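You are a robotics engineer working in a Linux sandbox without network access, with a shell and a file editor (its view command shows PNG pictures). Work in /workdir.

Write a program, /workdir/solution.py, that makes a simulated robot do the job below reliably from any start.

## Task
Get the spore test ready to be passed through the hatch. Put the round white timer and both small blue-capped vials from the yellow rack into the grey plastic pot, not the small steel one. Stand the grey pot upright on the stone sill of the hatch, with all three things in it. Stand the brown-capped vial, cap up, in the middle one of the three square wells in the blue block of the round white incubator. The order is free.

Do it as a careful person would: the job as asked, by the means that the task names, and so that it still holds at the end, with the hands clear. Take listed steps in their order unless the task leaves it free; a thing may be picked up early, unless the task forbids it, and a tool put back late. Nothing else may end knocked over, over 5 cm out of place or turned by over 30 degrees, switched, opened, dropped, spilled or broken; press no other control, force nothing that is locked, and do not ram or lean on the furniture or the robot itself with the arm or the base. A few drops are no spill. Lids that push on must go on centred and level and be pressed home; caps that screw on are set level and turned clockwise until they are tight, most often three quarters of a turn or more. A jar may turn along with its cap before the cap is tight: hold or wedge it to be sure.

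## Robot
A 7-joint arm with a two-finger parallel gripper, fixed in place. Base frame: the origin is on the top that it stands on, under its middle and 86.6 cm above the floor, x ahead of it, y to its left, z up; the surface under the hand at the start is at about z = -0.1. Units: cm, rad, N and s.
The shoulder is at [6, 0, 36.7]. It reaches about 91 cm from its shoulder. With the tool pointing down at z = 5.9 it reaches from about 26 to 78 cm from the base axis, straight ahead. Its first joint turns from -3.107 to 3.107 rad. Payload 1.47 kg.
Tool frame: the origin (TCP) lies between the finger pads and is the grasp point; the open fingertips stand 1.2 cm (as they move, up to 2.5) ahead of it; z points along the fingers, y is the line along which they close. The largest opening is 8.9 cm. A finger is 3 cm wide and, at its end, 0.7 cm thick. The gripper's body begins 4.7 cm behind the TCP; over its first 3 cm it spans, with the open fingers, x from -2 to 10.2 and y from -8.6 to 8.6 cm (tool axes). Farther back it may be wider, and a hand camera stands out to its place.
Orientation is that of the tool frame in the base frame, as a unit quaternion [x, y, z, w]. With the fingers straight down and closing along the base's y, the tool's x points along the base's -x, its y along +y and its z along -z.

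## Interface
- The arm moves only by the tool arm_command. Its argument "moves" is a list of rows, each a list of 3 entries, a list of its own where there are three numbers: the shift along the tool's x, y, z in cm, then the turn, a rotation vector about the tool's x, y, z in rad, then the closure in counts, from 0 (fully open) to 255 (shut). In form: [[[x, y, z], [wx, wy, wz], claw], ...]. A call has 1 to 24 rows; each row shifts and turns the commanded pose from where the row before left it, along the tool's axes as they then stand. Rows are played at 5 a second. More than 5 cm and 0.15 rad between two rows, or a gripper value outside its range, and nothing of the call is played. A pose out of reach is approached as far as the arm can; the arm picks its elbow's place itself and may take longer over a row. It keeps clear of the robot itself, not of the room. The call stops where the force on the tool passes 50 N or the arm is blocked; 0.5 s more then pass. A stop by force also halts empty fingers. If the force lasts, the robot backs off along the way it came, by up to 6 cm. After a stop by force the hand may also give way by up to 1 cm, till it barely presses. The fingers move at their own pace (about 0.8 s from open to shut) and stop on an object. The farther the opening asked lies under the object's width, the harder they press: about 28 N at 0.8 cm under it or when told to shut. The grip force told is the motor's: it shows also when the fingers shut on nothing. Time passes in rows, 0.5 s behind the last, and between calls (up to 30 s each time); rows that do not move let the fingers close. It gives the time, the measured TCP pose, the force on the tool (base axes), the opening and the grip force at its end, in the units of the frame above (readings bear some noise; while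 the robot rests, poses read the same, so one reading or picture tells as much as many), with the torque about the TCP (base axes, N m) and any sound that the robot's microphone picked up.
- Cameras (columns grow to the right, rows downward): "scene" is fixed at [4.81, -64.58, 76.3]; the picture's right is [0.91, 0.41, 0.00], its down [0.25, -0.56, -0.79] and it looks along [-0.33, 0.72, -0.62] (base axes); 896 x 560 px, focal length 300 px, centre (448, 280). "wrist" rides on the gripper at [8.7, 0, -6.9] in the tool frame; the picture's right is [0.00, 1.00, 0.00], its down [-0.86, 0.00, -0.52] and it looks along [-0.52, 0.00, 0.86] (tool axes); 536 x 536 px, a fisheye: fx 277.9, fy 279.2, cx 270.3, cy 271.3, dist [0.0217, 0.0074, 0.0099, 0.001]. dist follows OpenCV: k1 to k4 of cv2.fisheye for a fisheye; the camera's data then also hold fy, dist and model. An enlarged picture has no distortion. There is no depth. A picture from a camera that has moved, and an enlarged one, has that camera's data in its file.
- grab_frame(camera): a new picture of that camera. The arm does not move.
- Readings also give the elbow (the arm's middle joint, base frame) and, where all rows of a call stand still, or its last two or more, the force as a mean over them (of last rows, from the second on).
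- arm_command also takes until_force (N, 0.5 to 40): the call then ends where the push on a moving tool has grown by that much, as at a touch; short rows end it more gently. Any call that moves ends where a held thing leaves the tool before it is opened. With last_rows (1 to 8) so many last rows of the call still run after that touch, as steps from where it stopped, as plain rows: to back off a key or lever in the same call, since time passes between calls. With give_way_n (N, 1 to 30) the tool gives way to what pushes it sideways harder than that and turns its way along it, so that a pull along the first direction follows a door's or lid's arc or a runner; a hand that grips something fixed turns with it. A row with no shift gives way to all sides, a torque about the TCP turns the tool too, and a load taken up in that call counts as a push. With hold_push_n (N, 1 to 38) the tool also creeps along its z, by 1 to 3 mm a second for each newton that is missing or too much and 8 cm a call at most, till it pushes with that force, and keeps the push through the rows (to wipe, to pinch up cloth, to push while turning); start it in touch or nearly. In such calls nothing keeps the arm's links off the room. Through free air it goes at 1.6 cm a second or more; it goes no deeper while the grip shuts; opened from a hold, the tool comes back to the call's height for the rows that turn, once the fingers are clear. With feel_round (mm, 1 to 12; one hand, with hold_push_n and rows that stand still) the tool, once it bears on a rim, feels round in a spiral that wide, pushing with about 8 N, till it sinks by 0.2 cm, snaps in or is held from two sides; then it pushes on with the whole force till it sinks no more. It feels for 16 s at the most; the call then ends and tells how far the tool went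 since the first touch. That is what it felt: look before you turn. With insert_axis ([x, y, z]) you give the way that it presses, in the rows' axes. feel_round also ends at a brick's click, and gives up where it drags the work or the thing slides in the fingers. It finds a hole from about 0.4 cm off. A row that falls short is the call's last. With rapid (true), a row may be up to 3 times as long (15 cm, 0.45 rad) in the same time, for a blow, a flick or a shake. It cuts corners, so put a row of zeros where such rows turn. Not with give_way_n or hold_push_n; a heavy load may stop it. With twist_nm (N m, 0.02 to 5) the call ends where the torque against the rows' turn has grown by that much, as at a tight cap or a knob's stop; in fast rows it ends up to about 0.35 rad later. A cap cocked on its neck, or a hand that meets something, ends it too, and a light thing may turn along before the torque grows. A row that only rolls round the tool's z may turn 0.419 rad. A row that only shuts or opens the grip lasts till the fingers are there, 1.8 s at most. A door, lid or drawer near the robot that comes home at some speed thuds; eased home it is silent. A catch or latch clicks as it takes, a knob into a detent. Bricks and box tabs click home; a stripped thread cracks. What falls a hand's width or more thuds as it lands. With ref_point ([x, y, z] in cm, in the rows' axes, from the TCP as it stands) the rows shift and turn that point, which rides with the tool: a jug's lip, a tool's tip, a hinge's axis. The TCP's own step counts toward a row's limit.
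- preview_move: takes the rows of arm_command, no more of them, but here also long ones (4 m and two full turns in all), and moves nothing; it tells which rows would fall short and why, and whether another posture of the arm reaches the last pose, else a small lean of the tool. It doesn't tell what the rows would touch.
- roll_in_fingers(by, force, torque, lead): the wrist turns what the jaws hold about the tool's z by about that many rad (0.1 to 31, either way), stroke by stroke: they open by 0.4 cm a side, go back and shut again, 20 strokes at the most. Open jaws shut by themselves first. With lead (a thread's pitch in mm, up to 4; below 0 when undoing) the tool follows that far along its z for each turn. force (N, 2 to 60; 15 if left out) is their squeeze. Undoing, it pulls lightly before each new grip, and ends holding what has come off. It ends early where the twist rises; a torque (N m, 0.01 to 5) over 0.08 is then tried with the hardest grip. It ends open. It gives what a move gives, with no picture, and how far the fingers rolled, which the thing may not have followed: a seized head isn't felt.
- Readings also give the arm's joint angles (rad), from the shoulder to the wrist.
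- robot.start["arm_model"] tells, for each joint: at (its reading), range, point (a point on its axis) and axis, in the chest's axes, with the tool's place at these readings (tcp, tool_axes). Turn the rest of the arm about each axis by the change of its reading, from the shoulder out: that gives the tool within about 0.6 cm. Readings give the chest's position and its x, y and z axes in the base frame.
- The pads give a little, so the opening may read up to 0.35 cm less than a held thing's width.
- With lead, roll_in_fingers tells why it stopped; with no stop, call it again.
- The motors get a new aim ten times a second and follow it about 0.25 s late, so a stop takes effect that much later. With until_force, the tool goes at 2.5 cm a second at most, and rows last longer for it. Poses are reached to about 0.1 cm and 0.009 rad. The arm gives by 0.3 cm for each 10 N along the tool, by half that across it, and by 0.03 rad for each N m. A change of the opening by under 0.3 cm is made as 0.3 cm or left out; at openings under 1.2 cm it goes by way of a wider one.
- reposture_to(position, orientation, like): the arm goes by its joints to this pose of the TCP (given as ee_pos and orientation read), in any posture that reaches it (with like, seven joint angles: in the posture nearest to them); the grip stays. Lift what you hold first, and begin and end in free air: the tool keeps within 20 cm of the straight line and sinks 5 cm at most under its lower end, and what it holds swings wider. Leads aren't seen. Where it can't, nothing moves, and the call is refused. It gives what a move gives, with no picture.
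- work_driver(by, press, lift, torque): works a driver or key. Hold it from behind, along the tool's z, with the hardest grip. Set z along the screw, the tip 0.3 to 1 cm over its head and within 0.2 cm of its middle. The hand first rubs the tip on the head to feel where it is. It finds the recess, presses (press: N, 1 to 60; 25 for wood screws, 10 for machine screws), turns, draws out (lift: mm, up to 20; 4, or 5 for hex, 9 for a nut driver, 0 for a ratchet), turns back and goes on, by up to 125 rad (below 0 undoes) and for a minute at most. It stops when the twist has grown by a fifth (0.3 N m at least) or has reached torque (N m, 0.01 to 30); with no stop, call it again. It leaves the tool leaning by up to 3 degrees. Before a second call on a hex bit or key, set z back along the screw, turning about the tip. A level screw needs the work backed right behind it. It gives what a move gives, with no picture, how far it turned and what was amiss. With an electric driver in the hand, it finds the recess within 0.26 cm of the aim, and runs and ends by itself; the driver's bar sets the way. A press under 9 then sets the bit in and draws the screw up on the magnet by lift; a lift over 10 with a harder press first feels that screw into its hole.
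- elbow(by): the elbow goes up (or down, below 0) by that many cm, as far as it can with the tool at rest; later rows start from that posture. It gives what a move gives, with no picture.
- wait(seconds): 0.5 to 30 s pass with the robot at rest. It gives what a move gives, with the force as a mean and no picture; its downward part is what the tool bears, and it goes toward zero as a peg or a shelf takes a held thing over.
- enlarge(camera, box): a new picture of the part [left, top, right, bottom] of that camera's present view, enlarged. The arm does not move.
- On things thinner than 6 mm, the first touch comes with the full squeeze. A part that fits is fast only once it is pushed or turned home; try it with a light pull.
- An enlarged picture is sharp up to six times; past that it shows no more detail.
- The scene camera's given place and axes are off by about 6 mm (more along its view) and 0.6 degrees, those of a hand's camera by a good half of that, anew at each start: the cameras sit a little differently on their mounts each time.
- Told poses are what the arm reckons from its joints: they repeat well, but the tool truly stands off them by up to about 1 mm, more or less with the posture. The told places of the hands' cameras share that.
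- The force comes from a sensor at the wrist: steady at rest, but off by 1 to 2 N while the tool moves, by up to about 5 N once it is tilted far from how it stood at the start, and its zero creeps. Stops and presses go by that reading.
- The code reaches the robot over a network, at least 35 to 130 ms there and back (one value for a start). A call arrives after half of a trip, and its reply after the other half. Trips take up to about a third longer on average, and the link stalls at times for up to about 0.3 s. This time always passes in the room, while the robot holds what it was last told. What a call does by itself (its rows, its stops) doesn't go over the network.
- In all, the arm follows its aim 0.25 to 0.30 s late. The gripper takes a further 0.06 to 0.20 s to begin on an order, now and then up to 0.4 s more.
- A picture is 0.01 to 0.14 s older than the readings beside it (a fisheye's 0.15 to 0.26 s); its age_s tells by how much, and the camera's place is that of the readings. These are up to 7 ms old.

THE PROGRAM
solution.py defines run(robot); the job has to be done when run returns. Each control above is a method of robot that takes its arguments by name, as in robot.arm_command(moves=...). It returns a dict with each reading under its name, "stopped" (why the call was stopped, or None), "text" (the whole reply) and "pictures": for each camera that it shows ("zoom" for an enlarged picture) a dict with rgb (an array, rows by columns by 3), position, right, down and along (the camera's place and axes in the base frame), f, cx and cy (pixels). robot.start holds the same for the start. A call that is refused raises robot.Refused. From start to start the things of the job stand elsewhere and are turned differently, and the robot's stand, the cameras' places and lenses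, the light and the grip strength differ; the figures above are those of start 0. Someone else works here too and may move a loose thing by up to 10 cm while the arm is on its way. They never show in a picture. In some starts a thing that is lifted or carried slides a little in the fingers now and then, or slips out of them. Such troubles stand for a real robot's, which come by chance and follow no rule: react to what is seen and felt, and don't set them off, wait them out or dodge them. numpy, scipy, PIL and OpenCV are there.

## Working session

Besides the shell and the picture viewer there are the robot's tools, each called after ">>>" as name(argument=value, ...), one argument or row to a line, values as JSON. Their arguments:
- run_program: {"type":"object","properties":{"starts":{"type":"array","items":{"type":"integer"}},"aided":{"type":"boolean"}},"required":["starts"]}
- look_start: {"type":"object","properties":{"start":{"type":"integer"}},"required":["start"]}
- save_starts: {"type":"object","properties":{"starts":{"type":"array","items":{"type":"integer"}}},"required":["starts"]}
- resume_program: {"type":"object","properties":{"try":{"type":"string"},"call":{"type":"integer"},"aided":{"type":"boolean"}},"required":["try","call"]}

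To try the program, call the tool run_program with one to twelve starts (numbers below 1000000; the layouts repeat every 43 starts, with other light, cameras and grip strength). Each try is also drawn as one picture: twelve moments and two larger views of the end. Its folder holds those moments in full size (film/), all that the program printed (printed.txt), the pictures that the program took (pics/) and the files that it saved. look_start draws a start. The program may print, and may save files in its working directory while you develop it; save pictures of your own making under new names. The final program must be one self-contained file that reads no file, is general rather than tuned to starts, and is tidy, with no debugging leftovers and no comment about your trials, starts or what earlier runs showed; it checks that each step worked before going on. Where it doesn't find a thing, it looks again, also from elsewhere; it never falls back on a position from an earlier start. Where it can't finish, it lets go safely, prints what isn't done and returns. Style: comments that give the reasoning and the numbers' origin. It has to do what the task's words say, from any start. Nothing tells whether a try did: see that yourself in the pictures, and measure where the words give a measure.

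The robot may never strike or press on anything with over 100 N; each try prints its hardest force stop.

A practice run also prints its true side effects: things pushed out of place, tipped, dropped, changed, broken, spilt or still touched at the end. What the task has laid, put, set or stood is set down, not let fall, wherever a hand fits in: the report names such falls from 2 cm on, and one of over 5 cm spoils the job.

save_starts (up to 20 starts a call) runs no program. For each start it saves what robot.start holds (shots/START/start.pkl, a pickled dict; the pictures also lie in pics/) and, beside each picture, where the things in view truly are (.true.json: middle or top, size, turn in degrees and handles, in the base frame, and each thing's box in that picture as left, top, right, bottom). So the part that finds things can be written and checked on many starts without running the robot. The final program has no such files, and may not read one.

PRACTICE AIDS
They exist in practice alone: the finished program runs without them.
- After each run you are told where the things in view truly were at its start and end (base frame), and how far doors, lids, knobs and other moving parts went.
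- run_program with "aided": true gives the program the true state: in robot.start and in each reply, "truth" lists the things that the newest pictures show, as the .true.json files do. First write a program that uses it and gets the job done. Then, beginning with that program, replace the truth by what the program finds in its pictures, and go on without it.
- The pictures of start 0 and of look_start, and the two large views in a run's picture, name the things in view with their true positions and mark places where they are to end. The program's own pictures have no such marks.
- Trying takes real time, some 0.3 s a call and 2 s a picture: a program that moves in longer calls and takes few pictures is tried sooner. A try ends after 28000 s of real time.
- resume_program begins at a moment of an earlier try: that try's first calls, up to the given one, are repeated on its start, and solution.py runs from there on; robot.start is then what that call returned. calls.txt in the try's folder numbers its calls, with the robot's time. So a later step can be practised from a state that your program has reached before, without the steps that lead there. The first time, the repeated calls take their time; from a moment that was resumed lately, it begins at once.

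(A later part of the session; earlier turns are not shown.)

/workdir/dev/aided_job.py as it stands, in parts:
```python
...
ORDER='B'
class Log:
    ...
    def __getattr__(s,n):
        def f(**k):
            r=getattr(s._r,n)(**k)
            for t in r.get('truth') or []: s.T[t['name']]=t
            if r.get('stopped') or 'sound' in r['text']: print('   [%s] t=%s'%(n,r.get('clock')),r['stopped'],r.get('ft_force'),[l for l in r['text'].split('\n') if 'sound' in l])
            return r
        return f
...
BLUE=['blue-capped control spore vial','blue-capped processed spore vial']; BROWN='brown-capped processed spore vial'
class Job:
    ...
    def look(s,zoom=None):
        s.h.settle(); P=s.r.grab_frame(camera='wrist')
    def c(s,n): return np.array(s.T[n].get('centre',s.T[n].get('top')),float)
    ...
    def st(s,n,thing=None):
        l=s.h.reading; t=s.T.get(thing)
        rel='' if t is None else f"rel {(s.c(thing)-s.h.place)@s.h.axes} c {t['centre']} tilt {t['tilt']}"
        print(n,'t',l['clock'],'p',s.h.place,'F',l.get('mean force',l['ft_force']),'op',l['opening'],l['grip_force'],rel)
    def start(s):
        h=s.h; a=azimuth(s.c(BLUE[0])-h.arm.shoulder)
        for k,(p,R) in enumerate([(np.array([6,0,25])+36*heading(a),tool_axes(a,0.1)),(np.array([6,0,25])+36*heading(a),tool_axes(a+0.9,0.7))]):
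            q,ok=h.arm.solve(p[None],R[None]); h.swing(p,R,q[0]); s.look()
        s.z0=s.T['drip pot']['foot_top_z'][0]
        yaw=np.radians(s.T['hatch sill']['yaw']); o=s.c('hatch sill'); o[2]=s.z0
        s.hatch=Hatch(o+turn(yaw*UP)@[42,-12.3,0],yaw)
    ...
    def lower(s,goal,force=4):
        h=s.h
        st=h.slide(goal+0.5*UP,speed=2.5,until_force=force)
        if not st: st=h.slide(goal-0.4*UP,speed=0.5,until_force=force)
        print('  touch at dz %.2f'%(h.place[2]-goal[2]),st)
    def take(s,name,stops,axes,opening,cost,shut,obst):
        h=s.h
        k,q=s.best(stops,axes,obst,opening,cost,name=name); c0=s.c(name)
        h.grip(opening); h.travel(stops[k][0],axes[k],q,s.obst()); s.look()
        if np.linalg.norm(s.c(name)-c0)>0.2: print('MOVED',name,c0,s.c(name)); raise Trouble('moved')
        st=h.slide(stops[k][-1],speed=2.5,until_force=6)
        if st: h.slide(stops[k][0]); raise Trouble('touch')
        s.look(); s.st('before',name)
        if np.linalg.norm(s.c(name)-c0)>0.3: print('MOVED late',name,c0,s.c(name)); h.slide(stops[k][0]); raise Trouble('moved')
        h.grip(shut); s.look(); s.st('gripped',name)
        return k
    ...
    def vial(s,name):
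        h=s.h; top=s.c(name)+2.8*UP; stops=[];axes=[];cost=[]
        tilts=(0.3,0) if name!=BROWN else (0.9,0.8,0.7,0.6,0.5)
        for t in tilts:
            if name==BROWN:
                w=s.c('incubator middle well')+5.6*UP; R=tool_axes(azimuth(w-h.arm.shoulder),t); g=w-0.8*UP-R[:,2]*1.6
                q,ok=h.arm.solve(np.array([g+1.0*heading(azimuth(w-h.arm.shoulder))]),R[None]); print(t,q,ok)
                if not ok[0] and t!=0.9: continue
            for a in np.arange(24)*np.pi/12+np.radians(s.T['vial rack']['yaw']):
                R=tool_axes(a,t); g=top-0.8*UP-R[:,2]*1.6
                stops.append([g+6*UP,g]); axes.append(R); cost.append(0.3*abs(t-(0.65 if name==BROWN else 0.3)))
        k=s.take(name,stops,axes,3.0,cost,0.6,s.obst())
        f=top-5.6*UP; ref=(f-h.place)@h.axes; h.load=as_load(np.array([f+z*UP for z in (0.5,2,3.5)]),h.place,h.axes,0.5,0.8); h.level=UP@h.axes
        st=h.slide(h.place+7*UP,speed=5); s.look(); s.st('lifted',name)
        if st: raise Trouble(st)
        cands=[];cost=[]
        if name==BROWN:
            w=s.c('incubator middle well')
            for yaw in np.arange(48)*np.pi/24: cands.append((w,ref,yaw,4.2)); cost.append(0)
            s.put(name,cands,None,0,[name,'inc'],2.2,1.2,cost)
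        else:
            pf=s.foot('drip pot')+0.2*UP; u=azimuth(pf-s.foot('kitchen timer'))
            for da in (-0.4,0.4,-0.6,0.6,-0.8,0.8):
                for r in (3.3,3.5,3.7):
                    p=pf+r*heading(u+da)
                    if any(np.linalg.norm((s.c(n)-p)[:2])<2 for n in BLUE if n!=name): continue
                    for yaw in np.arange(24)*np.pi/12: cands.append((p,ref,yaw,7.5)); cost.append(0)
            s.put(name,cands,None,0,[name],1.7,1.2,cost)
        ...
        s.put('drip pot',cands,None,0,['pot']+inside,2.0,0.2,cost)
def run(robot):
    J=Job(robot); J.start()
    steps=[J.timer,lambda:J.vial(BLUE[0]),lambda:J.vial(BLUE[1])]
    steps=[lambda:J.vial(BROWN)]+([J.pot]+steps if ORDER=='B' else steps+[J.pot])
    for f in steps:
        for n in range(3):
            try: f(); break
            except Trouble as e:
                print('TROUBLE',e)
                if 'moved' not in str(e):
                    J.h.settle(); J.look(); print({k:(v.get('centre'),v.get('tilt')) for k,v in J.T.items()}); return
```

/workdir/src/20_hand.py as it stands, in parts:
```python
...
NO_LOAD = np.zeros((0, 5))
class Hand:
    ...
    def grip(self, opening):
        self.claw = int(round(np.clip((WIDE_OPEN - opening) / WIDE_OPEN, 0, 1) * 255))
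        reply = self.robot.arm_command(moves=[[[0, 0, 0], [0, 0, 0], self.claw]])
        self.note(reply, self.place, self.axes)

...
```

```bash
cd /workdir; cat runs/009_start0/printed.txt | cut -c1-220 | head -24
```

```text
0.9 [[ 0.22  1.17  0.    1.38 -0.   -0.31  0.  ]] [ True]
0.8 [[ 0.22  1.14  0.    1.36 -0.   -0.15 -0.  ]] [ True]
0.7 [[ 0.22  1.12  0.    1.3   0.    0.02 -0.  ]] [ True]
0.6 [[ 0.22  1.13  0.    1.21  0.    0.2  -0.  ]] [ True]
0.5 [[ 0.22  1.16  0.    1.09  0.    0.39 -0.  ]] [ True]
  plan brown-capped processed spore vial score 1.00 n ok 99 q [-0.01  0.4   0.    2.91 -0.02 -0.87 -0.01]
before t 18.8 p [45.97  0.28  6.52] F [-0.39, -0.06, 0.27] op 3.0 0.1 rel [-1.29 -0.    3.13] c [47.0, 0.3, 3.3] tilt 0
gripped t 21.6 p [45.97  0.28  6.52] F [-0.33, -0.12, 0.41] op 1.23 17.6 rel [-1.29 -0.    3.13] c [47.0, 0.3, 3.3] tilt 1
lifted t 24.8 p [45.97  0.28 13.52] F [-0.24, -0.38, -0.36] op 1.23 17.5 rel [-1.35 -0.    3.21] c [47.0, 0.3, 10.2] tilt 0
  plan put brown-capped processed spore vial score 1.00 n ok 16 q [ 0.18  0.99  0.06  1.42  0.11  0.04 -0.19]
carried t 29.3 p [81.91 16.92 14.12] F [-0.3, -0.05, -0.08] op 1.23 17.8 rel [-1.35  0.    3.21] c [82.9, 17.2, 10.8] tilt 0
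   [arm_command] t=34.0 stopped in row 9: the force on the tool changed by as much as was asked; the commanded pose now lies on the row's line, as far along as the tool got [0.2, -0.4, 0.7] []
  touch at dz 0.04 stopped in row 9: the force on the tool changed by as much as was asked; the commanded pose now lies on the row's line, as far along as the tool got
down t 35.1 p [81.95 16.88  9.96] F [0.26, -0.3, 0.51] op 1.23 18.0 rel [-1.34 -0.04  3.14] c [82.9, 17.2, 6.7] tilt 0
left t 39.0 p [81.95 16.88 15.96] F [-0.39, -0.28, -0.18] op 2.24 0.1 rel [-5.21 -0.03  7.72] c [82.9, 17.2, 6.7] tilt 0
  plan drip pot score 1.00 n ok 83 q [ 0.43  0.47  0.01  2.01  0.18  0.84 -1.  ]
before t 48.1 p [47.17 23.55  5.85] F [-0.3, 0.04, -0.06] op 1.93 0.1 rel [ 0.   -5.19  4.18] c [41.4, 25.1, 2.9] tilt 0
gripped t 50.5 p [47.17 23.55  5.85] F [-0.14, 0.21, -0.12] op 0.87 28.1 rel [-0.07 -5.09  4.06] c [41.5, 25.0, 3.0] tilt 1
lifted t 55.0 p [47.17 23.55 14.85] F [-0.34, -0.12, -0.92] op 0.87 27.8 rel [-0.07 -5.07  4.16] c [41.5, 25.0, 11.9] tilt 1
  plan put drip pot score 1.00 n ok 28 q [ 0.94  0.42  0.02  2.05  0.34  0.66 -0.09]
carried t 59.7 p [33.33 44.96 15.15] F [-0.21, -0.42, -0.99] op 0.84 27.8 rel [-0.28 -4.93  4.13] c [29.1, 48.8, 12.2] tilt 1
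   [arm_command] t=63.9 stopped in row 9: the force on the tool changed by as much as was asked; the commanded pose now lies on the row's line, as far along as the tool got [-0.3, -0.5, 0.3] []
  touch at dz 0.09 stopped in row 9: the force on the tool changed by as much as was asked; the commanded pose now lies on the row's line, as far along as the tool got
down t 64.9 p [33.38 45.01 13.74] F [-0.36, -0.51, 0.24] op 0.84 28.3 rel [-0.25 -5.01  4.11] c [29.1, 48.9, 10.8] tilt 1
```

View /workdir/runs/009_start0/film.png

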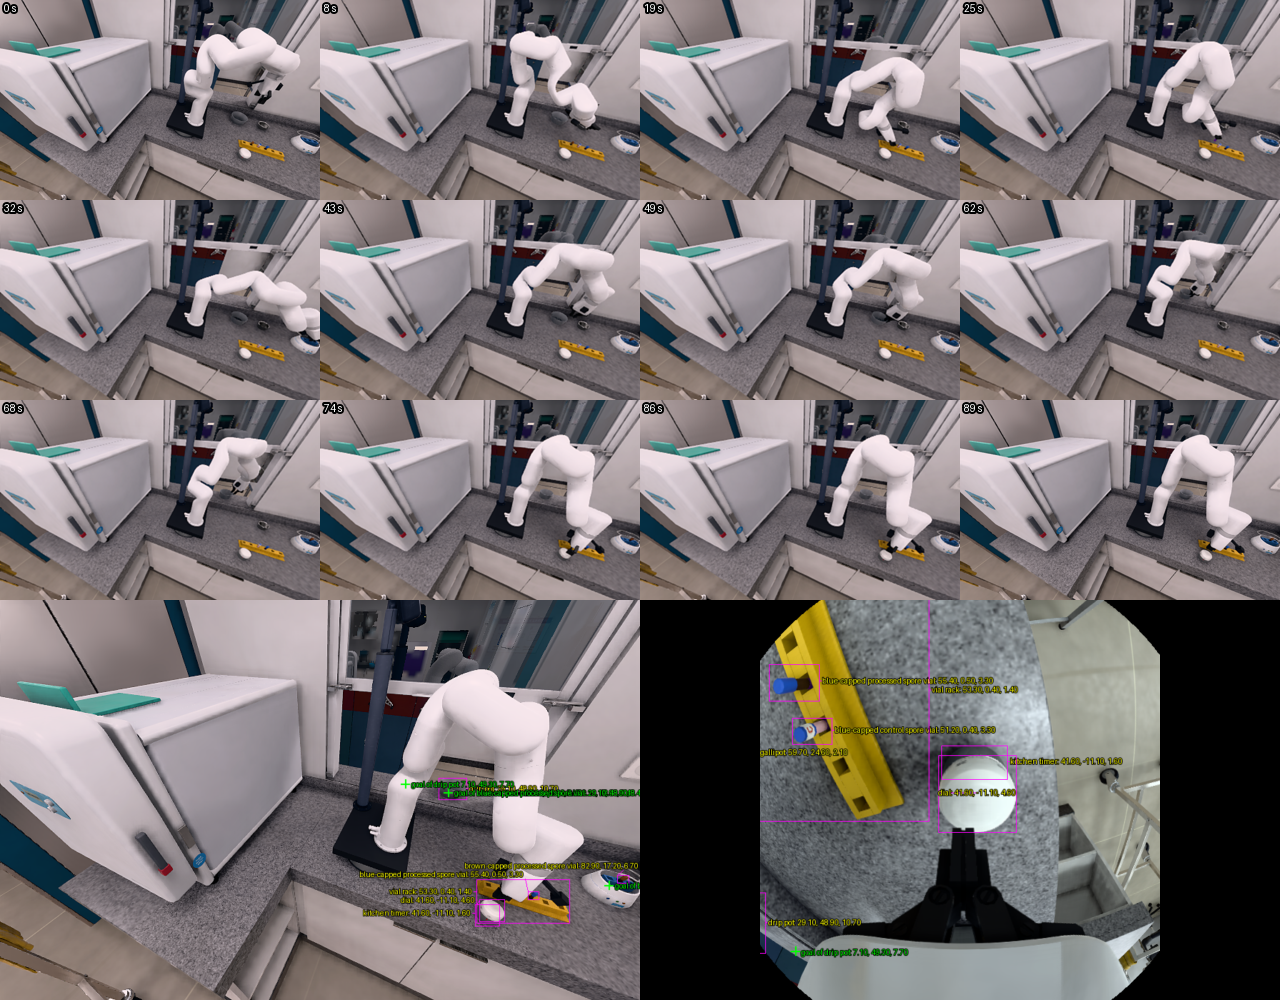

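```bash
cd /workdir; python3 - <<'E'
p='dev/aided_job.py'; s=open(p).read()
i=s.index('def run(robot):')
s=s[:i]+'''def run(robot):
    J=Job(robot); J.start()
    steps=[(J.timer,'kitchen timer'),(lambda:J.vial(BLUE[0]),BLUE[0]),(lambda:J.vial(BLUE[1]),BLUE[1])]
    steps=[(lambda:J.vial(BROWN),BROWN)]+([(J.pot,'drip pot')]+steps if ORDER=='B' else steps+[(J.pot,'drip pot')])
    for f,name in steps:
        for n in range(4):
            try: f(); break
            except Trouble as e:
                print('TROUBLE',name,e)
                if 'moved' not in str(e):
                    J.h.load=NO_LOAD; J.h.level=None; J.h.grip(8.9 if name!='drip pot' else 2)
                    J.r.wait(seconds=2); J.look(); J.r.grab_frame(camera='scene'); print('  now',J.T[name]['centre'],J.T[name]['tilt'],'hand',J.h.place)
                    if J.T[name]['tilt']>15: break
'''
s=s.replace("        if name==BROWN:\n                w=","        if name==BROWN:\n                w=").replace("; print(t,q,ok)","")
s=s.replace("[l for l in r['text'].split('\\n') if 'sound' in l])","[l for l in r['text'].split('\\n') if 'sound' in l]) if 'as was asked' not in str(r['stopped']) else 0")
s=s.replace("print('  touch at dz %.2f'%(h.place[2]-goal[2]),st)","print('  touch at dz %.2f'%(h.place[2]-goal[2]),bool(st))")
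s=s.replace("s.look(); s.st('before',name)","s.r.grab_frame(camera='wrist')").replace("h.grip(shut); s.look(); s.st('gripped',name)","h.grip(shut)")
open(p,'w').write(s)
E
cat src/00_head.py src/10_arm.py src/20_hand.py dev/aided_job.py > solution.py
```

```text
(no output)
```

>>> run_program(
  starts=[0,1,2,3,4,5],
  aided=true,
)

```text
start 0: the program ran to its end; ended at 202 s after 161 calls; force stops 0; side effects: timer was dropped, not set down; kitchen timer was let fall 8 cm into its place; picture: runs/010_start0/film.png
truly, at the start (base frame, cm): kitchen timer middle [41.3, -9.9, 1.6], turned -23.0 degrees; drip pot middle [41.4, 25.1, 2.9], turned -12.0 degrees; blue-capped control spore vial middle [51.2, 0.4, 3.3], turned 1.0 degrees; blue-capped processed spore vial middle [55.4, 0.5, 3.3], turned 1.0 degrees; brown-capped processed spore vial middle [47.0, 0.3, 3.3], turned 1.0 degrees; incubator middle well top [82.9, 17.2, 3.9], turned 1.0 degrees; vial rack middle [53.3, 0.4, 1.4], turned 1.0 degrees; gallipot middle [59.7, 24.6, 2.1], turned 1.0 degrees; dial middle [41.3, -9.9, 4.6], turned to 0.0 degrees (shut 0.0, open 355.0)
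truly, at the end (base frame, cm): kitchen timer middle [39.3, -14.3, 1.6], turned -28.0 degrees; drip pot middle [29.0, 49.1, 10.7], turned -42.0 degrees; blue-capped control spore vial middle [26.3, 51.1, 10.9], turned 87.0 degrees; blue-capped processed spore vial middle [31.0, 51.8, 10.9], turned 86.0 degrees; hatch sill top [7.1, 49.3, 7.7], turned 1.0 degrees; brown-capped processed spore vial middle [82.9, 17.2, 6.7], turned 17.0 degrees; incubator middle well top [82.9, 17.2, 3.9], turned 1.0 degrees; hatch right bolt middle [46.6, 39.1, 57.1], slid to 0.0 (shut 0.0, open 4.0); gallipot middle [59.7, 24.6, 2.1], turned 1.0 degrees
truly, parts that move: dial turns from 0 (shut) to 355 (open) degrees: 0 at the start, 0 to 0.1 on the way, 0.1 at the end; hatch right bolt slides from 0 (shut) to 40 (open) mm: 0 at the start, 0 to 0 on the way, 0 at the end
   2.36] c [40.1, -12.1, 9.6] tilt 0
  plan put kitchen timer score -0.30 n ok 0 q [ 1.12  0.37  0.    1.97  0.    0.81 -0.18]
TROUBLE kitchen timer no pose put kitchen timer
  now [40.1, -12.1, 1.6] 0 hand [ 40.1  -12.1   11.96]
  plan kitchen timer score 1.00 n ok 83 q [-0.34  0.1   0.    2.64  0.    0.39 -0.08]
lifted t 117.0 p [ 40.1  -12.1   11.96] F [-0.4, -0.16, -2.01] op 6.16 27.6 rel [0.   0.   2.36] c [40.1, -12.1, 9.6] tilt 0
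  plan put kitchen timer score -0.30 n ok 0 q [ 1.12  0.37  0.    1.97  0.    0.81 -0.18]
TROUBLE kitchen timer no pose put kitchen timer
  now [39.2, -12.9, 1.6] 0 hand [ 40.1  -12.1   11.96]
  plan kitchen timer score 1.00 n ok 83 q [-0.37  0.09  0.    2.66  0.    0.39 -0.11]
lifted t 134.7 p [ 39.2  -12.9   11.96] F [-0.17, -0.34, -2.15] op 6.16 27.7 rel [0.   0.   2.36] c [39.2, -12.9, 9.6] tilt 0
  plan put kitchen timer score -0.30 n ok 0 q [ 1.12  0.37  0.    1.97  0.    0.81 -0.18]
TROUBLE kitchen timer no pose put kitchen timer
  now [39.3, -14.3, 1.6] 0 hand [ 39.2  -12.9   11.96]
  plan blue-capped control spore vial score 1.00 n ok 44 q [ 0.01  0.23  0.01  2.58  0.02  0.03 -0.03]
lifted t 153.2 p [50.73  0.39 13.83] F [-0.34, -0.24, -0.33] op 1.23 18.5 rel [-0.59 -0.    3.51] c [51.2, 0.4, 10.3] tilt 0
  plan put blue-capped control spore vial score 0.77 n ok 16 q [ 1.2   0.23 -0.    2.2  -0.09  0.41  0.21]
carried t 158.5 p [26.27 50.48 21.73] F [0.06, -0.44, -0.43] op 1.15 16.6 rel [-0.59 -0.    3.51] c [26.5, 50.9, 18.2] tilt 0
  touch at dz 0.12 True
down t 165.1 p [26.27 50.54 14.35] F [-0.29, -0.26, 0.3] op 1.15 16.6 rel [-0.54 -0.03  3.45] c [26.5, 51.0, 10.9] tilt 0
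left t 169.2 p [26.27 50.54 20.35] F [-0.2, -0.32, -0.57] op 1.68 0.1 rel [-2.33 -0.25  9.17] c [26.3, 51.1, 10.9] tilt 0
  plan blue-capped processed spore vial score 1.00 n ok 46 q [ 0.01  0.32  0.    2.43  0.01  0.09 -0.02]
lifted t 184.5 p [54.93  0.49 13.83] F [-0.09, 0.02, -0.16] op 1.23 18.1 rel [-0.69 -0.    3.48] c [55.3, 0.5, 10.3] tilt 1
  plan put blue-capped processed spore vial score 0.47 n ok 8 q [ 1.13  0.3  -0.    2.1  -0.04  0.44  0.09]
carried t 189.9 p [30.74 51.34 21.73] F [-0.24, 0.05, -0.3] op 1.15 16.8 rel [-0.65  0.19  3.49] c [31.1, 51.6, 18.2] tilt 1
  touch at dz 0.17 True
down t 197.4 p [30.76 51.34 14.4 ] F [-0.35, -0.22, 0.45] op 1.15 16.5 rel [-0.54 -0.02  3.5 ] c [31.0, 51.8, 10.9] tilt 0
left t 201.6 p [30.76 51.34 20.4 ] F [-0.37, -0.22, -0.28] op 1.68 0.0 rel [-2.31 -0.03  9.23] c [31.0, 51.8, 10.9] tilt 0

start 1: the program ran to its end; ended at 207 s after 169 calls; force stops 0; side effects: timer was dropped, not set down; vial rapid run was dropped, not set down; kitchen timer was let fall 8 cm into its place; blue-capped processed spore vial was let fall 8 cm into its place; picture: runs/010_start1/film.png
truly, at the start (base frame, cm): kitchen timer middle [10.9, -41.4, 1.6], turned 53.0 degrees; drip pot middle [30.3, -5.6, 2.9], turned -143.0 degrees; blue-capped control spore vial middle [29.2, -39.6, 3.3], turned -46.0 degrees; blue-capped processed spore vial middle [32.1, -42.6, 3.3], turned -46.0 degrees; hatch sill top [35.7, 26.0, 7.7], turned -46.0 degrees; brown-capped processed spore vial middle [26.3, -36.5, 3.3], turned -46.0 degrees; incubator middle well top [62.9, -51.8, 3.9], turned -46.0 degrees; vial rack middle [30.6, -41.1, 1.4], turned -46.0 degrees; dial middle [10.9, -41.4, 4.7], turned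 to 0.0 degrees (shut 0.0, open 355.0)
truly, at the end (base frame, cm): kitchen timer middle [9.8, -41.4, 1.6], turned 46.0 degrees; drip pot middle [50.3, 10.3, 10.7], turned 70.0 degrees; blue-capped control spore vial middle [49.6, 13.6, 10.9], turned 35.0 degrees; blue-capped processed spore vial middle [23.2, -44.7, 0.4], turned -114.0 degrees; hatch sill top [35.7, 26.0, 7.7], turned -46.0 degrees; brown-capped processed spore vial middle [62.8, -51.8, 6.7], turned -28.0 degrees; incubator middle well top [62.9, -51.8, 3.9], turned -46.0 degrees; vial rack middle [30.6, -41.1, 1.4], turned -46.0 degrees; dial middle [9.8, -41.4, 4.7], turned to 0.0 degrees (shut 0.0, open 355.0); gallipot middle [52.8, -29.6, 2.1], turned -46.0 degrees; spore incubator middle [62.9, -51.8, 3.4], turned -46.0 degrees; spore incubator plug middle [63.2, -68.0, -0.1], turned 124.0 degrees
truly, parts that move: dial turns from 0 (shut) to 355 (open) degrees: 0 at the start, 0 to 0 on the way, 0 at the end

  plan kitchen timer score 1.00 n ok 86 q [-1.49  0.23 -0.    2.45 -0.    0.45  0.08]
lifted t 118.5 p [  9.5  -41.3   11.96] F [0.18, -0.05, -1.79] op 6.19 27.2 rel [0.   0.   2.36] c [9.5, -41.3, 9.6] tilt 0
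  plan put kitchen timer score -0.81 n ok 0 q [ 0.21  0.12 -0.    2.32 -0.    0.71 -0.31]
TROUBLE kitchen timer no pose put kitchen timer
  now [9.4, -41.3, 1.6] 0 hand [  9.5  -41.3   11.96]
  plan kitchen timer score 1.00 n ok 86 q [-1.49  0.23 -0.    2.46 -0.    0.45  0.08]
lifted t 136.0 p [  9.4  -41.3   11.96] F [0.06, 0.03, -1.79] op 6.15 27.9 rel [0.   0.   2.36] c [9.4, -41.3, 9.6] tilt 0
  plan put kitchen timer score -0.81 n ok 0 q [ 0.21  0.12 -0.    2.32 -0.    0.71 -0.31]
TROUBLE kitchen timer no pose put kitchen timer
  now [9.8, -41.4, 1.6] 0 hand [  9.4  -41.3   11.96]
  plan blue-capped control spore vial score 1.00 n ok 45 q [-1.04  0.24 -0.01  2.56 -0.05  0.04  0.07]
lifted t 152.7 p [ 28.97 -39.19  13.83] F [-0.12, -0.14, -0.08] op 1.2 16.7 rel [-0.67 -0.05  3.48] c [29.2, -39.5, 10.3] tilt 0
  plan put blue-capped control spore vial score 0.35 n ok 2 q [ 0.29 -0.03  0.    2.54 -0.05  0.33  0.09]
carried t 158.2 p [49.4  13.16 21.73] F [-0.04, 0.0, -0.05] op 1.2 16.1 rel [-0.64  0.05  3.39] c [49.8, 13.2, 18.3] tilt 0
  touch at dz 0.09 True
down t 165.6 p [49.43 13.23 14.32] F [-0.07, -0.04, 0.43] op 1.2 17.0 rel [-0.74  0.    3.35] c [49.7, 13.3, 10.9] tilt 0
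left t 169.5 p [49.43 13.23 20.32] F [-0.1, -0.03, -0.09] op 1.68 0.1 rel [-2.54 -0.3   9.08] c [49.6, 13.6, 10.9] tilt 0
  plan blue-capped processed spore vial score 1.00 n ok 46 q [-1.01  0.33 -0.01  2.41 -0.07  0.1   0.11]
lifted t 184.6 p [ 31.87 -42.19  13.83] F [-0.15, -0.08, 0.17] op 1.2 16.2 rel [-0.59 -0.    3.51] c [32.1, -42.6, 10.3] tilt 1
  plan put blue-capped processed spore vial score -0.07 n ok 0 q [ 0.22  0.05  0.    2.44  0.02  0.35 -0.04]
TROUBLE blue-capped processed spore vial no pose put blue-capped processed spore vial
  now [32.0, -42.5, 3.3] 0 hand [ 31.87 -42.19  13.83]
  plan blue-capped processed spore vial score 1.00 n ok 46 q [-1.01  0.33 -0.01  2.42 -0.07  0.1   0.11]
lifted t 201.7 p [ 31.77 -42.09  13.83] F [-0.1, -0.01, 0.04] op 1.2 18.7 rel [-0.54 -0.09  3.53] c [32.1, -42.5, 10.3] tilt 0
  plan put blue-capped processed spore vial score -0.07 n ok 0 q [ 0.22  0.05  0.    2.44  0.02  0.35 -0.04]
TROUBLE blue-capped processed spore vial no pose put blue-capped processed spore vial
  now [23.2, -44.7, 0.4] 88 hand [ 31.77 -42.09  13.83]

start 2: the program ran to its end; ended at 218 s after 161 calls; force stops 0; side effects: timer was dropped, not set down; kitchen timer was let fall 8 cm into its place; picture: runs/010_start2/film.png
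truly, at the start (base frame, cm): kitchen timer middle [22.6, -24.6, 0.8], turned -151.0 degrees; drip pot middle [21.4, 12.0, 2.2], turned -21.0 degrees; blue-capped control spore vial middle [50.7, -11.4, 2.5], turned -5.0 degrees; blue-capped processed spore vial middle [54.9, -11.8, 2.5], turned -5.0 degrees; hatch sill top [12.3, 42.1, 6.9], turned -5.0 degrees; brown-capped processed spore vial middle [46.6, -11.1, 2.5], turned -5.0 degrees; incubator middle well top [84.1, 1.7, 3.1], turned -5.0 degrees; hatch right bolt middle [50.4, 27.5, 56.4], slid to 0.0 (shut 0.0, open 4.0)
truly, at the end (base frame, cm): kitchen timer middle [22.5, -24.7, 0.8], turned -153.0 degrees; drip pot middle [34.0, 39.5, 10.0], turned 158.0 degrees; blue-capped control spore vial middle [32.2, 42.2, 10.1], turned 72.0 degrees; blue-capped processed spore vial middle [36.8, 41.4, 10.1], turned 71.0 degrees; hatch sill top [12.3, 42.1, 6.9], turned -5.0 degrees; brown-capped processed spore vial middle [84.1, 1.7, 5.9], turned 18.0 degrees; incubator middle well top [84.1, 1.7, 3.1], turned -5.0 degrees; hatch right bolt middle [50.4, 27.5, 56.4], slid to 0.0 (shut 0.0, open 4.0); gallipot middle [61.9, 11.7, 1.3], turned -5.0 degrees
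truly, parts that move: hatch right bolt slides from 0 (shut) to 40 (open) mm: 0 at the start, 0 to 0 on the way, 0 at the end; dial turns from 0 (shut) to 355 (open) degrees: 0 at the start, 0 to 0.1 on the way, 0.1 at the end
] c [22.7, -24.6, 8.8] tilt 0
  plan put kitchen timer score -0.70 n ok 0 q [ 0.94  0.22  0.    2.21 -0.    0.71 -0.37]
TROUBLE kitchen timer no pose put kitchen timer
  now [22.5, -24.7, 0.8] 0 hand [ 22.7  -24.6   11.16]
  plan kitchen timer score 1.00 n ok 70 q [-0.98 -0.03  0.    2.86 -0.    0.31  0.07]
lifted t 128.2 p [ 22.5  -24.7   11.16] F [0.12, -0.13, -2.06] op 6.19 21.1 rel [ 0.   -0.    2.36] c [22.5, -24.7, 8.8] tilt 0
  plan put kitchen timer score -0.70 n ok 0 q [ 0.94  0.22  0.    2.21 -0.    0.71 -0.37]
TROUBLE kitchen timer no pose put kitchen timer
  now [22.5, -24.7, 0.8] 0 hand [ 22.5  -24.7   11.16]
  plan kitchen timer score 1.00 n ok 70 q [-0.98 -0.03  0.    2.86 -0.    0.31  0.07]
lifted t 147.4 p [ 22.5  -24.7   11.16] F [-0.03, 0.18, -2.01] op 6.19 20.8 rel [ 0.   -0.    2.26] c [22.5, -24.7, 8.9] tilt 0
  plan put kitchen timer score -0.70 n ok 0 q [ 0.94  0.22  0.    2.21 -0.    0.71 -0.37]
TROUBLE kitchen timer no pose put kitchen timer
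  now [22.5, -24.7, 0.8] 0 hand [ 22.5  -24.7   11.16]
  plan blue-capped control spore vial score 1.00 n ok 44 q [-0.21  0.28 -0.06  2.54 -0.22  0.03  0.3 ]
lifted t 165.5 p [ 50.26 -11.24  13.03] F [0.01, -0.16, -0.47] op 1.2 20.4 rel [-0.56 -0.    3.42] c [50.7, -11.4, 9.6] tilt 0
  plan put blue-capped control spore vial score 0.25 n ok 0 q [ 1.02  0.1  -0.    2.41 -0.05  0.33  0.1 ]
carried t 171.3 p [31.91 41.7  20.93] F [-0.2, -0.12, -0.08] op 1.2 20.9 rel [-0.51  0.09  3.53] c [32.3, 42.1, 17.4] tilt 0
  touch at dz 0.19 True
down t 179.0 p [31.95 41.73 13.62] F [-0.07, -0.12, 0.12] op 1.2 20.9 rel [-0.56  0.08  3.51] c [32.3, 42.1, 10.1] tilt 0
left t 183.1 p [31.95 41.73 19.62] F [-0.09, 0.19, -0.15] op 1.68 0.1 rel [-2.36 -0.12  9.23] c [32.1, 42.2, 10.1] tilt 0
  plan blue-capped processed spore vial score 1.00 n ok 45 q [-0.21  0.36 -0.04  2.39 -0.18  0.09  0.28]
lifted t 199.4 p [ 54.46 -11.64  13.03] F [-0.16, -0.14, -0.11] op 1.2 20.8 rel [-0.59 -0.    3.51] c [54.9, -11.8, 9.5] tilt 0
  plan put blue-capped processed spore vial score 0.16 n ok 0 q [ 0.93  0.15  0.    2.34  0.02  0.35 -0.05]
carried t 205.3 p [36.46 40.96 20.93] F [-0.18, -0.05, -0.02] op 1.2 21.1 rel [-0.56  0.08  3.41] c [36.8, 41.3, 17.5] tilt 0
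  touch at dz 0.20 True
down t 212.8 p [36.49 40.97 13.63] F [-0.32, -0.24, 0.3] op 1.2 20.6 rel [-0.54  0.01  3.53] c [36.8, 41.4, 10.1] tilt 0
left t 217.7 p [36.49 40.97 19.63] F [-0.1, -0.13, -0.29] op 1.68 0.0 rel [-2.33  0.02  9.26] c [36.8, 41.4, 10.1] tilt 0

start 3: the program ran to its end; ended at 255 s after 205 calls; force stops 0; side effects: timer was dropped, not set down; vial rapid was dropped, not set down; vial rapid run was dropped, not set down; kitchen timer was let fall 7 cm into its place; blue-capped control spore vial was let fall 7 cm into its place; blue-capped processed spore vial was let fall 7 cm into its place; picture: runs/010_start3/film.png
truly, at the start (base frame, cm): kitchen timer middle [22.2, -7.7, 1.1], turned -133.0 degrees; drip pot middle [52.7, 10.4, 2.4], turned -5.0 degrees; blue-capped control spore vial middle [58.4, -7.5, 2.8], turned 2.0 degrees; blue-capped processed spore vial middle [62.6, -7.4, 2.8], turned 2.0 degrees; brown-capped processed spore vial middle [54.2, -7.6, 2.8], turned 2.0 degrees; incubator middle well top [90.1, 9.4, 3.4], turned 2.0 degrees; dial middle [22.2, -7.7, 4.1], turned to 0.0 degrees (shut 0.0, open 355.0); vial rack middle [60.5, -7.4, 0.9], turned 2.0 degrees
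truly, at the end (base frame, cm): kitchen timer middle [26.2, -10.6, 1.1], turned -128.0 degrees; drip pot middle [36.2, 41.2, 10.2], turned -158.0 degrees; blue-capped control spore vial middle [58.8, -7.9, 2.8], turned 28.0 degrees; blue-capped processed spore vial middle [63.0, -7.7, 2.8], turned 117.0 degrees; brown-capped processed spore vial middle [90.2, 9.4, 6.2], turned 24.0 degrees; incubator middle well top [90.1, 9.4, 3.4], turned 2.0 degrees; vial rack middle [60.5, -7.4, 0.9], turned 2.0 degrees; gallipot middle [66.9, 16.7, 1.6], turned 2.0 degrees; spore incubator middle [90.1, 9.4, 2.9], turned 2.0 degrees; dial middle [26.2, -10.6, 4.1], turned to 0.1 degrees (shut 0.0, open 355.0); spore incubator plug middle [102.4, -1.3, -0.6], turned 172.0 degrees
truly, parts that move: dial turns from 0 (shut) to 355 (open) degrees: 0 at the start, 0 to 0.1 on the way, 0.1 at the end
13  0.4  -0.28]
TROUBLE blue-capped control spore vial no pose put blue-capped control spore vial
  now [58.4, -7.5, 2.8] 2 hand [57.94 -7.39 13.33]
  plan blue-capped control spore vial score 1.00 n ok 45 q [-0.13  0.41 -0.02  2.3  -0.11  0.14  0.19]
lifted t 178.1 p [57.94 -7.39 13.33] F [0.1, 0.0, 0.04] op 1.19 15.9 rel [-0.68  0.02  3.48] c [58.3, -7.5, 9.8] tilt 0
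  plan put blue-capped control spore vial score -0.07 n ok 0 q [ 0.9   0.22  0.01  2.23  0.13  0.4  -0.28]
TROUBLE blue-capped control spore vial no pose put blue-capped control spore vial
  now [58.2, -7.6, 2.8] 0 hand [57.94 -7.39 13.33]
  plan blue-capped control spore vial score 1.00 n ok 45 q [-0.13  0.41 -0.02  2.3  -0.11  0.13  0.19]
lifted t 195.7 p [57.74 -7.49 13.33] F [-0.3, 0.22, 0.08] op 1.24 17.6 rel [-0.59 -0.    3.51] c [58.2, -7.6, 9.8] tilt 1
  plan put blue-capped control spore vial score -0.07 n ok 0 q [ 0.9   0.22  0.01  2.23  0.13  0.4  -0.28]
TROUBLE blue-capped control spore vial no pose put blue-capped control spore vial
  now [58.8, -7.9, 2.8] 19 hand [57.74 -7.49 13.33]
  plan blue-capped processed spore vial score 1.00 n ok 45 q [-0.11  0.5  -0.02  2.13 -0.1   0.21  0.19]
lifted t 213.5 p [62.14 -7.29 13.33] F [0.03, 0.18, 0.1] op 1.19 16.3 rel [-0.57  0.1   3.52] c [62.6, -7.5, 9.8] tilt 0
  plan put blue-capped processed spore vial score -0.07 n ok 0 q [ 0.9   0.22  0.01  2.23  0.13  0.4  -0.28]
TROUBLE blue-capped processed spore vial no pose put blue-capped processed spore vial
  now [62.3, -7.3, 2.8] 0 hand [62.14 -7.29 13.33]
  plan blue-capped processed spore vial score 1.00 n ok 45 q [-0.11  0.49 -0.02  2.14 -0.1   0.2   0.2 ]
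lifted t 231.2 p [61.84 -7.19 13.33] F [0.09, 0.21, -0.05] op 1.24 17.9 rel [-0.48  0.07  3.55] c [62.4, -7.4, 9.8] tilt 0
  plan put blue-capped processed spore vial score -0.07 n ok 0 q [ 0.9   0.22  0.01  2.23  0.13  0.4  -0.28]
TROUBLE blue-capped processed spore vial no pose put blue-capped processed spore vial
  now [62.3, -7.1, 2.8] 14 hand [61.84 -7.19 13.33]
  plan blue-capped processed spore vial score 1.00 n ok 45 q [-0.11  0.49 -0.02  2.15 -0.1   0.2   0.2 ]
lifted t 248.9 p [61.84 -6.99 13.33] F [-0.1, 0.27, -0.05] op 1.11 16.7 rel [-0.56 -0.    3.42] c [62.3, -7.1, 9.9] tilt 8
  plan put blue-capped processed spore vial score -0.07 n ok 0 q [ 0.9   0.22  0.01  2.23  0.13  0.4  -0.28]
TROUBLE blue-capped processed spore vial no pose put blue-capped processed spore vial
  now [63.0, -7.7, 2.8] 19 hand [61.84 -6.99 13.33]

start 4: the program ran to its end; ended at 206 s after 167 calls; force stops 0; side effects: timer was dropped, not set down; vial rapid run was dropped, not set down; kitchen timer was let fall 6 cm into its place; blue-capped processed spore vial was let fall 6 cm into its place; picture: runs/010_start4/film.png
truly, at the start (base frame, cm): kitchen timer middle [28.0, -13.0, 0.8], turned 117.0 degrees; drip pot middle [48.0, -13.2, 2.1], turned -18.0 degrees; blue-capped control spore vial middle [35.5, -38.0, 2.5], turned -43.0 degrees; blue-capped processed spore vial middle [38.6, -40.9, 2.5], turned -43.0 degrees; hatch sill top [38.7, 27.8, 6.9], turned -43.0 degrees; brown-capped processed spore vial middle [32.5, -35.1, 2.5], turned -43.0 degrees; incubator middle well top [69.8, -48.4, 3.1], turned -43.0 degrees; vial rack middle [37.1, -39.4, 0.6], turned -43.0 degrees; dial middle [28.0, -13.0, 3.9], turned to 0.0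 degrees (shut 0.0, open 355.0)
truly, at the end (base frame, cm): kitchen timer middle [27.4, -17.9, 2.2], turned 179.0 degrees; drip pot middle [54.5, 12.5, 9.9], turned -65.0 degrees; blue-capped control spore vial middle [54.1, 15.9, 10.1], turned 40.0 degrees; blue-capped processed spore vial middle [37.4, -38.9, 2.6], turned -123.0 degrees; hatch sill top [38.7, 27.8, 6.9], turned -43.0 degrees; brown-capped processed spore vial middle [69.8, -48.3, 5.9], turned -19.0 degrees; incubator middle well top [69.8, -48.4, 3.1], turned -43.0 degrees; vial rack middle [37.6, -38.9, 0.6], turned -41.0 degrees; dial middle [27.3, -21.0, 2.2], turned to 0.0 degrees (shut 0.0, open 355.0); gallipot middle [58.6, -26.8, 1.3], turned -43.0 degrees; spore incubator middle [69.8, -48.4, 2.6], turned -43.0 degrees; spore incubator plug middle [71.0, -64.6, -0.9], turned 127.0 degrees
truly, parts that move: dial turns from 0 (shut) to 355 (open) degrees: 0 at the start, 0 to 0 on the way, 0 at the end
 0.06]
lifted t 114.8 p [ 27.7  -11.    11.16] F [0.05, 0.02, -1.59] op 6.12 23.7 rel [-0.14 -0.04  2.36] c [27.6, -10.9, 8.8] tilt 0
  plan put kitchen timer score -0.78 n ok 0 q [ 0.24  0.26  0.    2.15  0.    0.73 -0.28]
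TROUBLE kitchen timer no pose put kitchen timer
  now [27.4, -17.9, 2.2] 90 hand [ 27.7  -11.    11.16]
  plan blue-capped control spore vial score 1.00 n ok 45 q [-0.88  0.32 -0.05  2.47 -0.19  0.06  0.28]
lifted t 132.2 p [ 35.25 -37.6   13.03] F [0.12, 0.12, -0.03] op 1.21 19.7 rel [-0.56 -0.    3.42] c [35.5, -38.0, 9.6] tilt 0
  plan put blue-capped control spore vial score 0.20 n ok 0 q [ 0.31  0.13 -0.    2.37 -0.01  0.34  0.03]
carried t 137.7 p [53.83 15.35 20.93] F [0.12, 0.02, 0.03] op 1.21 19.8 rel [-0.51  0.12  3.54] c [54.4, 15.4, 17.4] tilt 0
  touch at dz 0.19 True
down t 145.0 p [53.84 15.34 13.62] F [0.04, 0.15, 0.51] op 1.21 19.4 rel [-0.56 -0.    3.51] c [54.3, 15.5, 10.1] tilt 0
left t 149.6 p [53.84 15.34 19.62] F [0.06, 0.0, -0.06] op 1.68 0.1 rel [-2.39 -0.42  9.23] c [54.1, 15.9, 10.1] tilt 0
  plan blue-capped processed spore vial score 1.00 n ok 44 q [-0.87  0.4  -0.03  2.32 -0.16  0.12  0.26]
lifted t 165.4 p [ 38.35 -40.5   13.03] F [0.18, 0.26, -0.07] op 1.21 16.2 rel [-0.67 -0.05  3.49] c [38.6, -40.8, 9.5] tilt 1
  plan put blue-capped processed spore vial score -0.04 n ok 0 q [ 0.23  0.2   0.    2.27  0.05  0.37 -0.1 ]
TROUBLE blue-capped processed spore vial no pose put blue-capped processed spore vial
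  now [38.9, -40.7, 2.5] 13 hand [ 38.35 -40.5   13.03]
  plan blue-capped processed spore vial score 1.00 n ok 44 q [-0.86  0.41 -0.04  2.32 -0.16  0.12  0.28]
lifted t 182.2 p [ 38.65 -40.3   13.03] F [0.3, 0.27, 0.04] op 1.16 16.4 rel [-0.51 -0.08  3.43] c [39.0, -40.7, 9.6] tilt 7
  plan put blue-capped processed spore vial score -0.04 n ok 0 q [ 0.23  0.2   0.    2.27  0.05  0.37 -0.1 ]
TROUBLE blue-capped processed spore vial no pose put blue-capped processed spore vial
  now [39.3, -40.5, 2.5] 15 hand [ 38.65 -40.3   13.03]
  plan blue-capped processed spore vial score 1.00 n ok 45 q [-0.86  0.41 -0.03  2.31 -0.15  0.13  0.26]
lifted t 199.9 p [ 39.04 -40.1   13.03] F [0.35, 0.19, -0.02] op 1.24 20.2 rel [-0.51 -0.08  3.43] c [39.4, -40.5, 9.6] tilt 1
  plan put blue-capped processed spore vial score -0.04 n ok 0 q [ 0.23  0.2   0.    2.27  0.06  0.37 -0.13]
TROUBLE blue-capped processed spore vial no pose put blue-capped processed spore vial
  now [37.4, -38.9, 2.6] 89 hand [ 39.04 -40.1   13.03]

start 5: the program ran to its end; ended at 237 s after 198 calls; force stops 0; side effects: timer was dropped, not set down; kitchen timer was let fall 7 cm into its place; blue-capped processed spore vial was let fall 5 cm into its place; picture: runs/010_start5/film.png
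truly, at the start (base frame, cm): kitchen timer middle [17.6, -41.6, 1.6], turned 144.0 degrees; drip pot middle [36.9, -12.1, 2.9], turned 147.0 degrees; blue-capped control spore vial middle [34.6, -40.8, 3.3], turned -45.0 degrees; blue-capped processed spore vial middle [37.6, -43.8, 3.3], turned -45.0 degrees; hatch sill top [39.2, 24.9, 7.7], turned -45.0 degrees; brown-capped processed spore vial middle [31.6, -37.9, 3.3], turned -45.0 degrees; incubator middle well top [68.7, -52.0, 3.9], turned -45.0 degrees; dial middle [17.6, -41.6, 4.7], turned to 0.0 degrees (shut 0.0, open 355.0); vial rack middle [36.1, -42.3, 1.4], turned -45.0 degrees
truly, at the end (base frame, cm): kitchen timer middle [18.6, -40.8, 1.6], turned 148.0 degrees; drip pot middle [54.1, 8.9, 10.7], turned -22.0 degrees; blue-capped control spore vial middle [53.6, 12.1, 10.9], turned 39.0 degrees; blue-capped processed spore vial middle [35.2, -40.3, 3.4], turned 37.0 degrees; hatch sill top [39.2, 24.9, 7.7], turned -45.0 degrees; brown-capped processed spore vial middle [68.7, -52.0, 6.7], turned -15.0 degrees; incubator middle well top [68.7, -52.0, 3.9], turned -45.0 degrees; vial rack middle [36.1, -42.3, 1.4], turned -45.0 degrees; dial middle [18.6, -40.8, 4.7], turned to 0.1 degrees (shut 0.0, open 355.0); gallipot middle [58.0, -30.1, 2.1], turned -45.0 degrees; spore incubator middle [68.7, -52.0, 3.4], turned -45.0 degrees
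truly, parts that move: dial turns from 0 (shut) to 355 (open) degrees: 0 at the start, 0 to 0.1 on the way, 0.1 at the end; hatch right bolt slides from 0 (shut) to 40 (open) mm: 0 at the start, 0 to 0 on the way, 0 at the end
p 1.2 18.9 rel [-0.59  0.    3.51] c [34.6, -40.8, 10.3] tilt 0
  plan put blue-capped control spore vial score 0.34 n ok 2 q [ 0.25  0.06  0.    2.43  0.01  0.35 -0.03]
carried t 154.5 p [53.06 11.83 21.73] F [-0.05, 0.99, -0.39] op 1.16 18.9 rel [-0.46  0.09  3.66] c [53.7, 11.9, 18.1] tilt 0
  touch at dz 0.19 True
down t 161.8 p [53.05 11.79 14.42] F [-0.17, 0.82, 0.12] op 1.16 18.4 rel [-0.48 -0.06  3.54] c [53.6, 12.0, 10.9] tilt 0
left t 165.9 p [53.05 11.79 20.42] F [-0.12, 0.91, -0.72] op 1.68 0.0 rel [-2.23 -0.17  9.28] c [53.6, 12.1, 10.9] tilt 0
  plan blue-capped processed spore vial score 1.00 n ok 45 q [-0.93  0.42 -0.02  2.26 -0.12  0.17  0.22]
lifted t 181.2 p [ 37.36 -43.39  13.83] F [0.65, 0.84, -0.82] op 1.2 19.1 rel [-0.67 -0.05  3.49] c [37.6, -43.7, 10.3] tilt 0
  plan put blue-capped processed spore vial score -0.07 n ok 0 q [ 0.17  0.15  0.    2.31  0.07  0.38 -0.14]
TROUBLE blue-capped processed spore vial no pose put blue-capped processed spore vial
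  now [37.6, -43.8, 3.3] 0 hand [ 37.36 -43.39  13.83]
  plan blue-capped processed spore vial score 1.00 n ok 45 q [-0.93  0.42 -0.02  2.26 -0.12  0.17  0.22]
lifted t 197.9 p [ 37.36 -43.39  13.83] F [0.47, 0.75, -0.81] op 1.24 28.0 rel [-0.67 -0.05  3.49] c [37.6, -43.7, 10.3] tilt 1
  plan put blue-capped processed spore vial score -0.07 n ok 0 q [ 0.17  0.15  0.    2.31  0.07  0.38 -0.14]
TROUBLE blue-capped processed spore vial no pose put blue-capped processed spore vial
  now [37.7, -44.2, 3.3] 14 hand [ 37.36 -43.39  13.83]
  plan blue-capped processed spore vial score 1.00 n ok 45 q [-0.93  0.43 -0.02  2.24 -0.12  0.17  0.21]
lifted t 214.3 p [ 37.46 -43.79  13.83] F [0.55, 0.65, -0.91] op 1.16 19.1 rel [-0.67 -0.05  3.49] c [37.7, -44.1, 10.3] tilt 13
  plan put blue-capped processed spore vial score -0.07 n ok 0 q [ 0.17  0.15  0.    2.31  0.07  0.38 -0.14]
TROUBLE blue-capped processed spore vial no pose put blue-capped processed spore vial
  now [37.8, -44.1, 3.3] 14 hand [ 37.46 -43.79  13.83]
  plan blue-capped processed spore vial score 1.00 n ok 45 q [-0.93  0.43 -0.02  2.24 -0.12  0.17  0.21]
lifted t 231.7 p [ 37.56 -43.69  13.83] F [0.58, 0.51, -0.89] op 1.24 23.5 rel [-0.51 -0.09  3.43] c [37.9, -44.1, 10.4] tilt 14
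  plan put blue-capped processed spore vial score -0.07 n ok 0 q [ 0.17  0.15  0.    2.31  0.07  0.38 -0.14]
TROUBLE blue-capped processed spore vial no pose put blue-capped processed spore vial
  now [35.2, -40.3, 3.4] 88 hand [ 37.56 -43.69  13.83]
```

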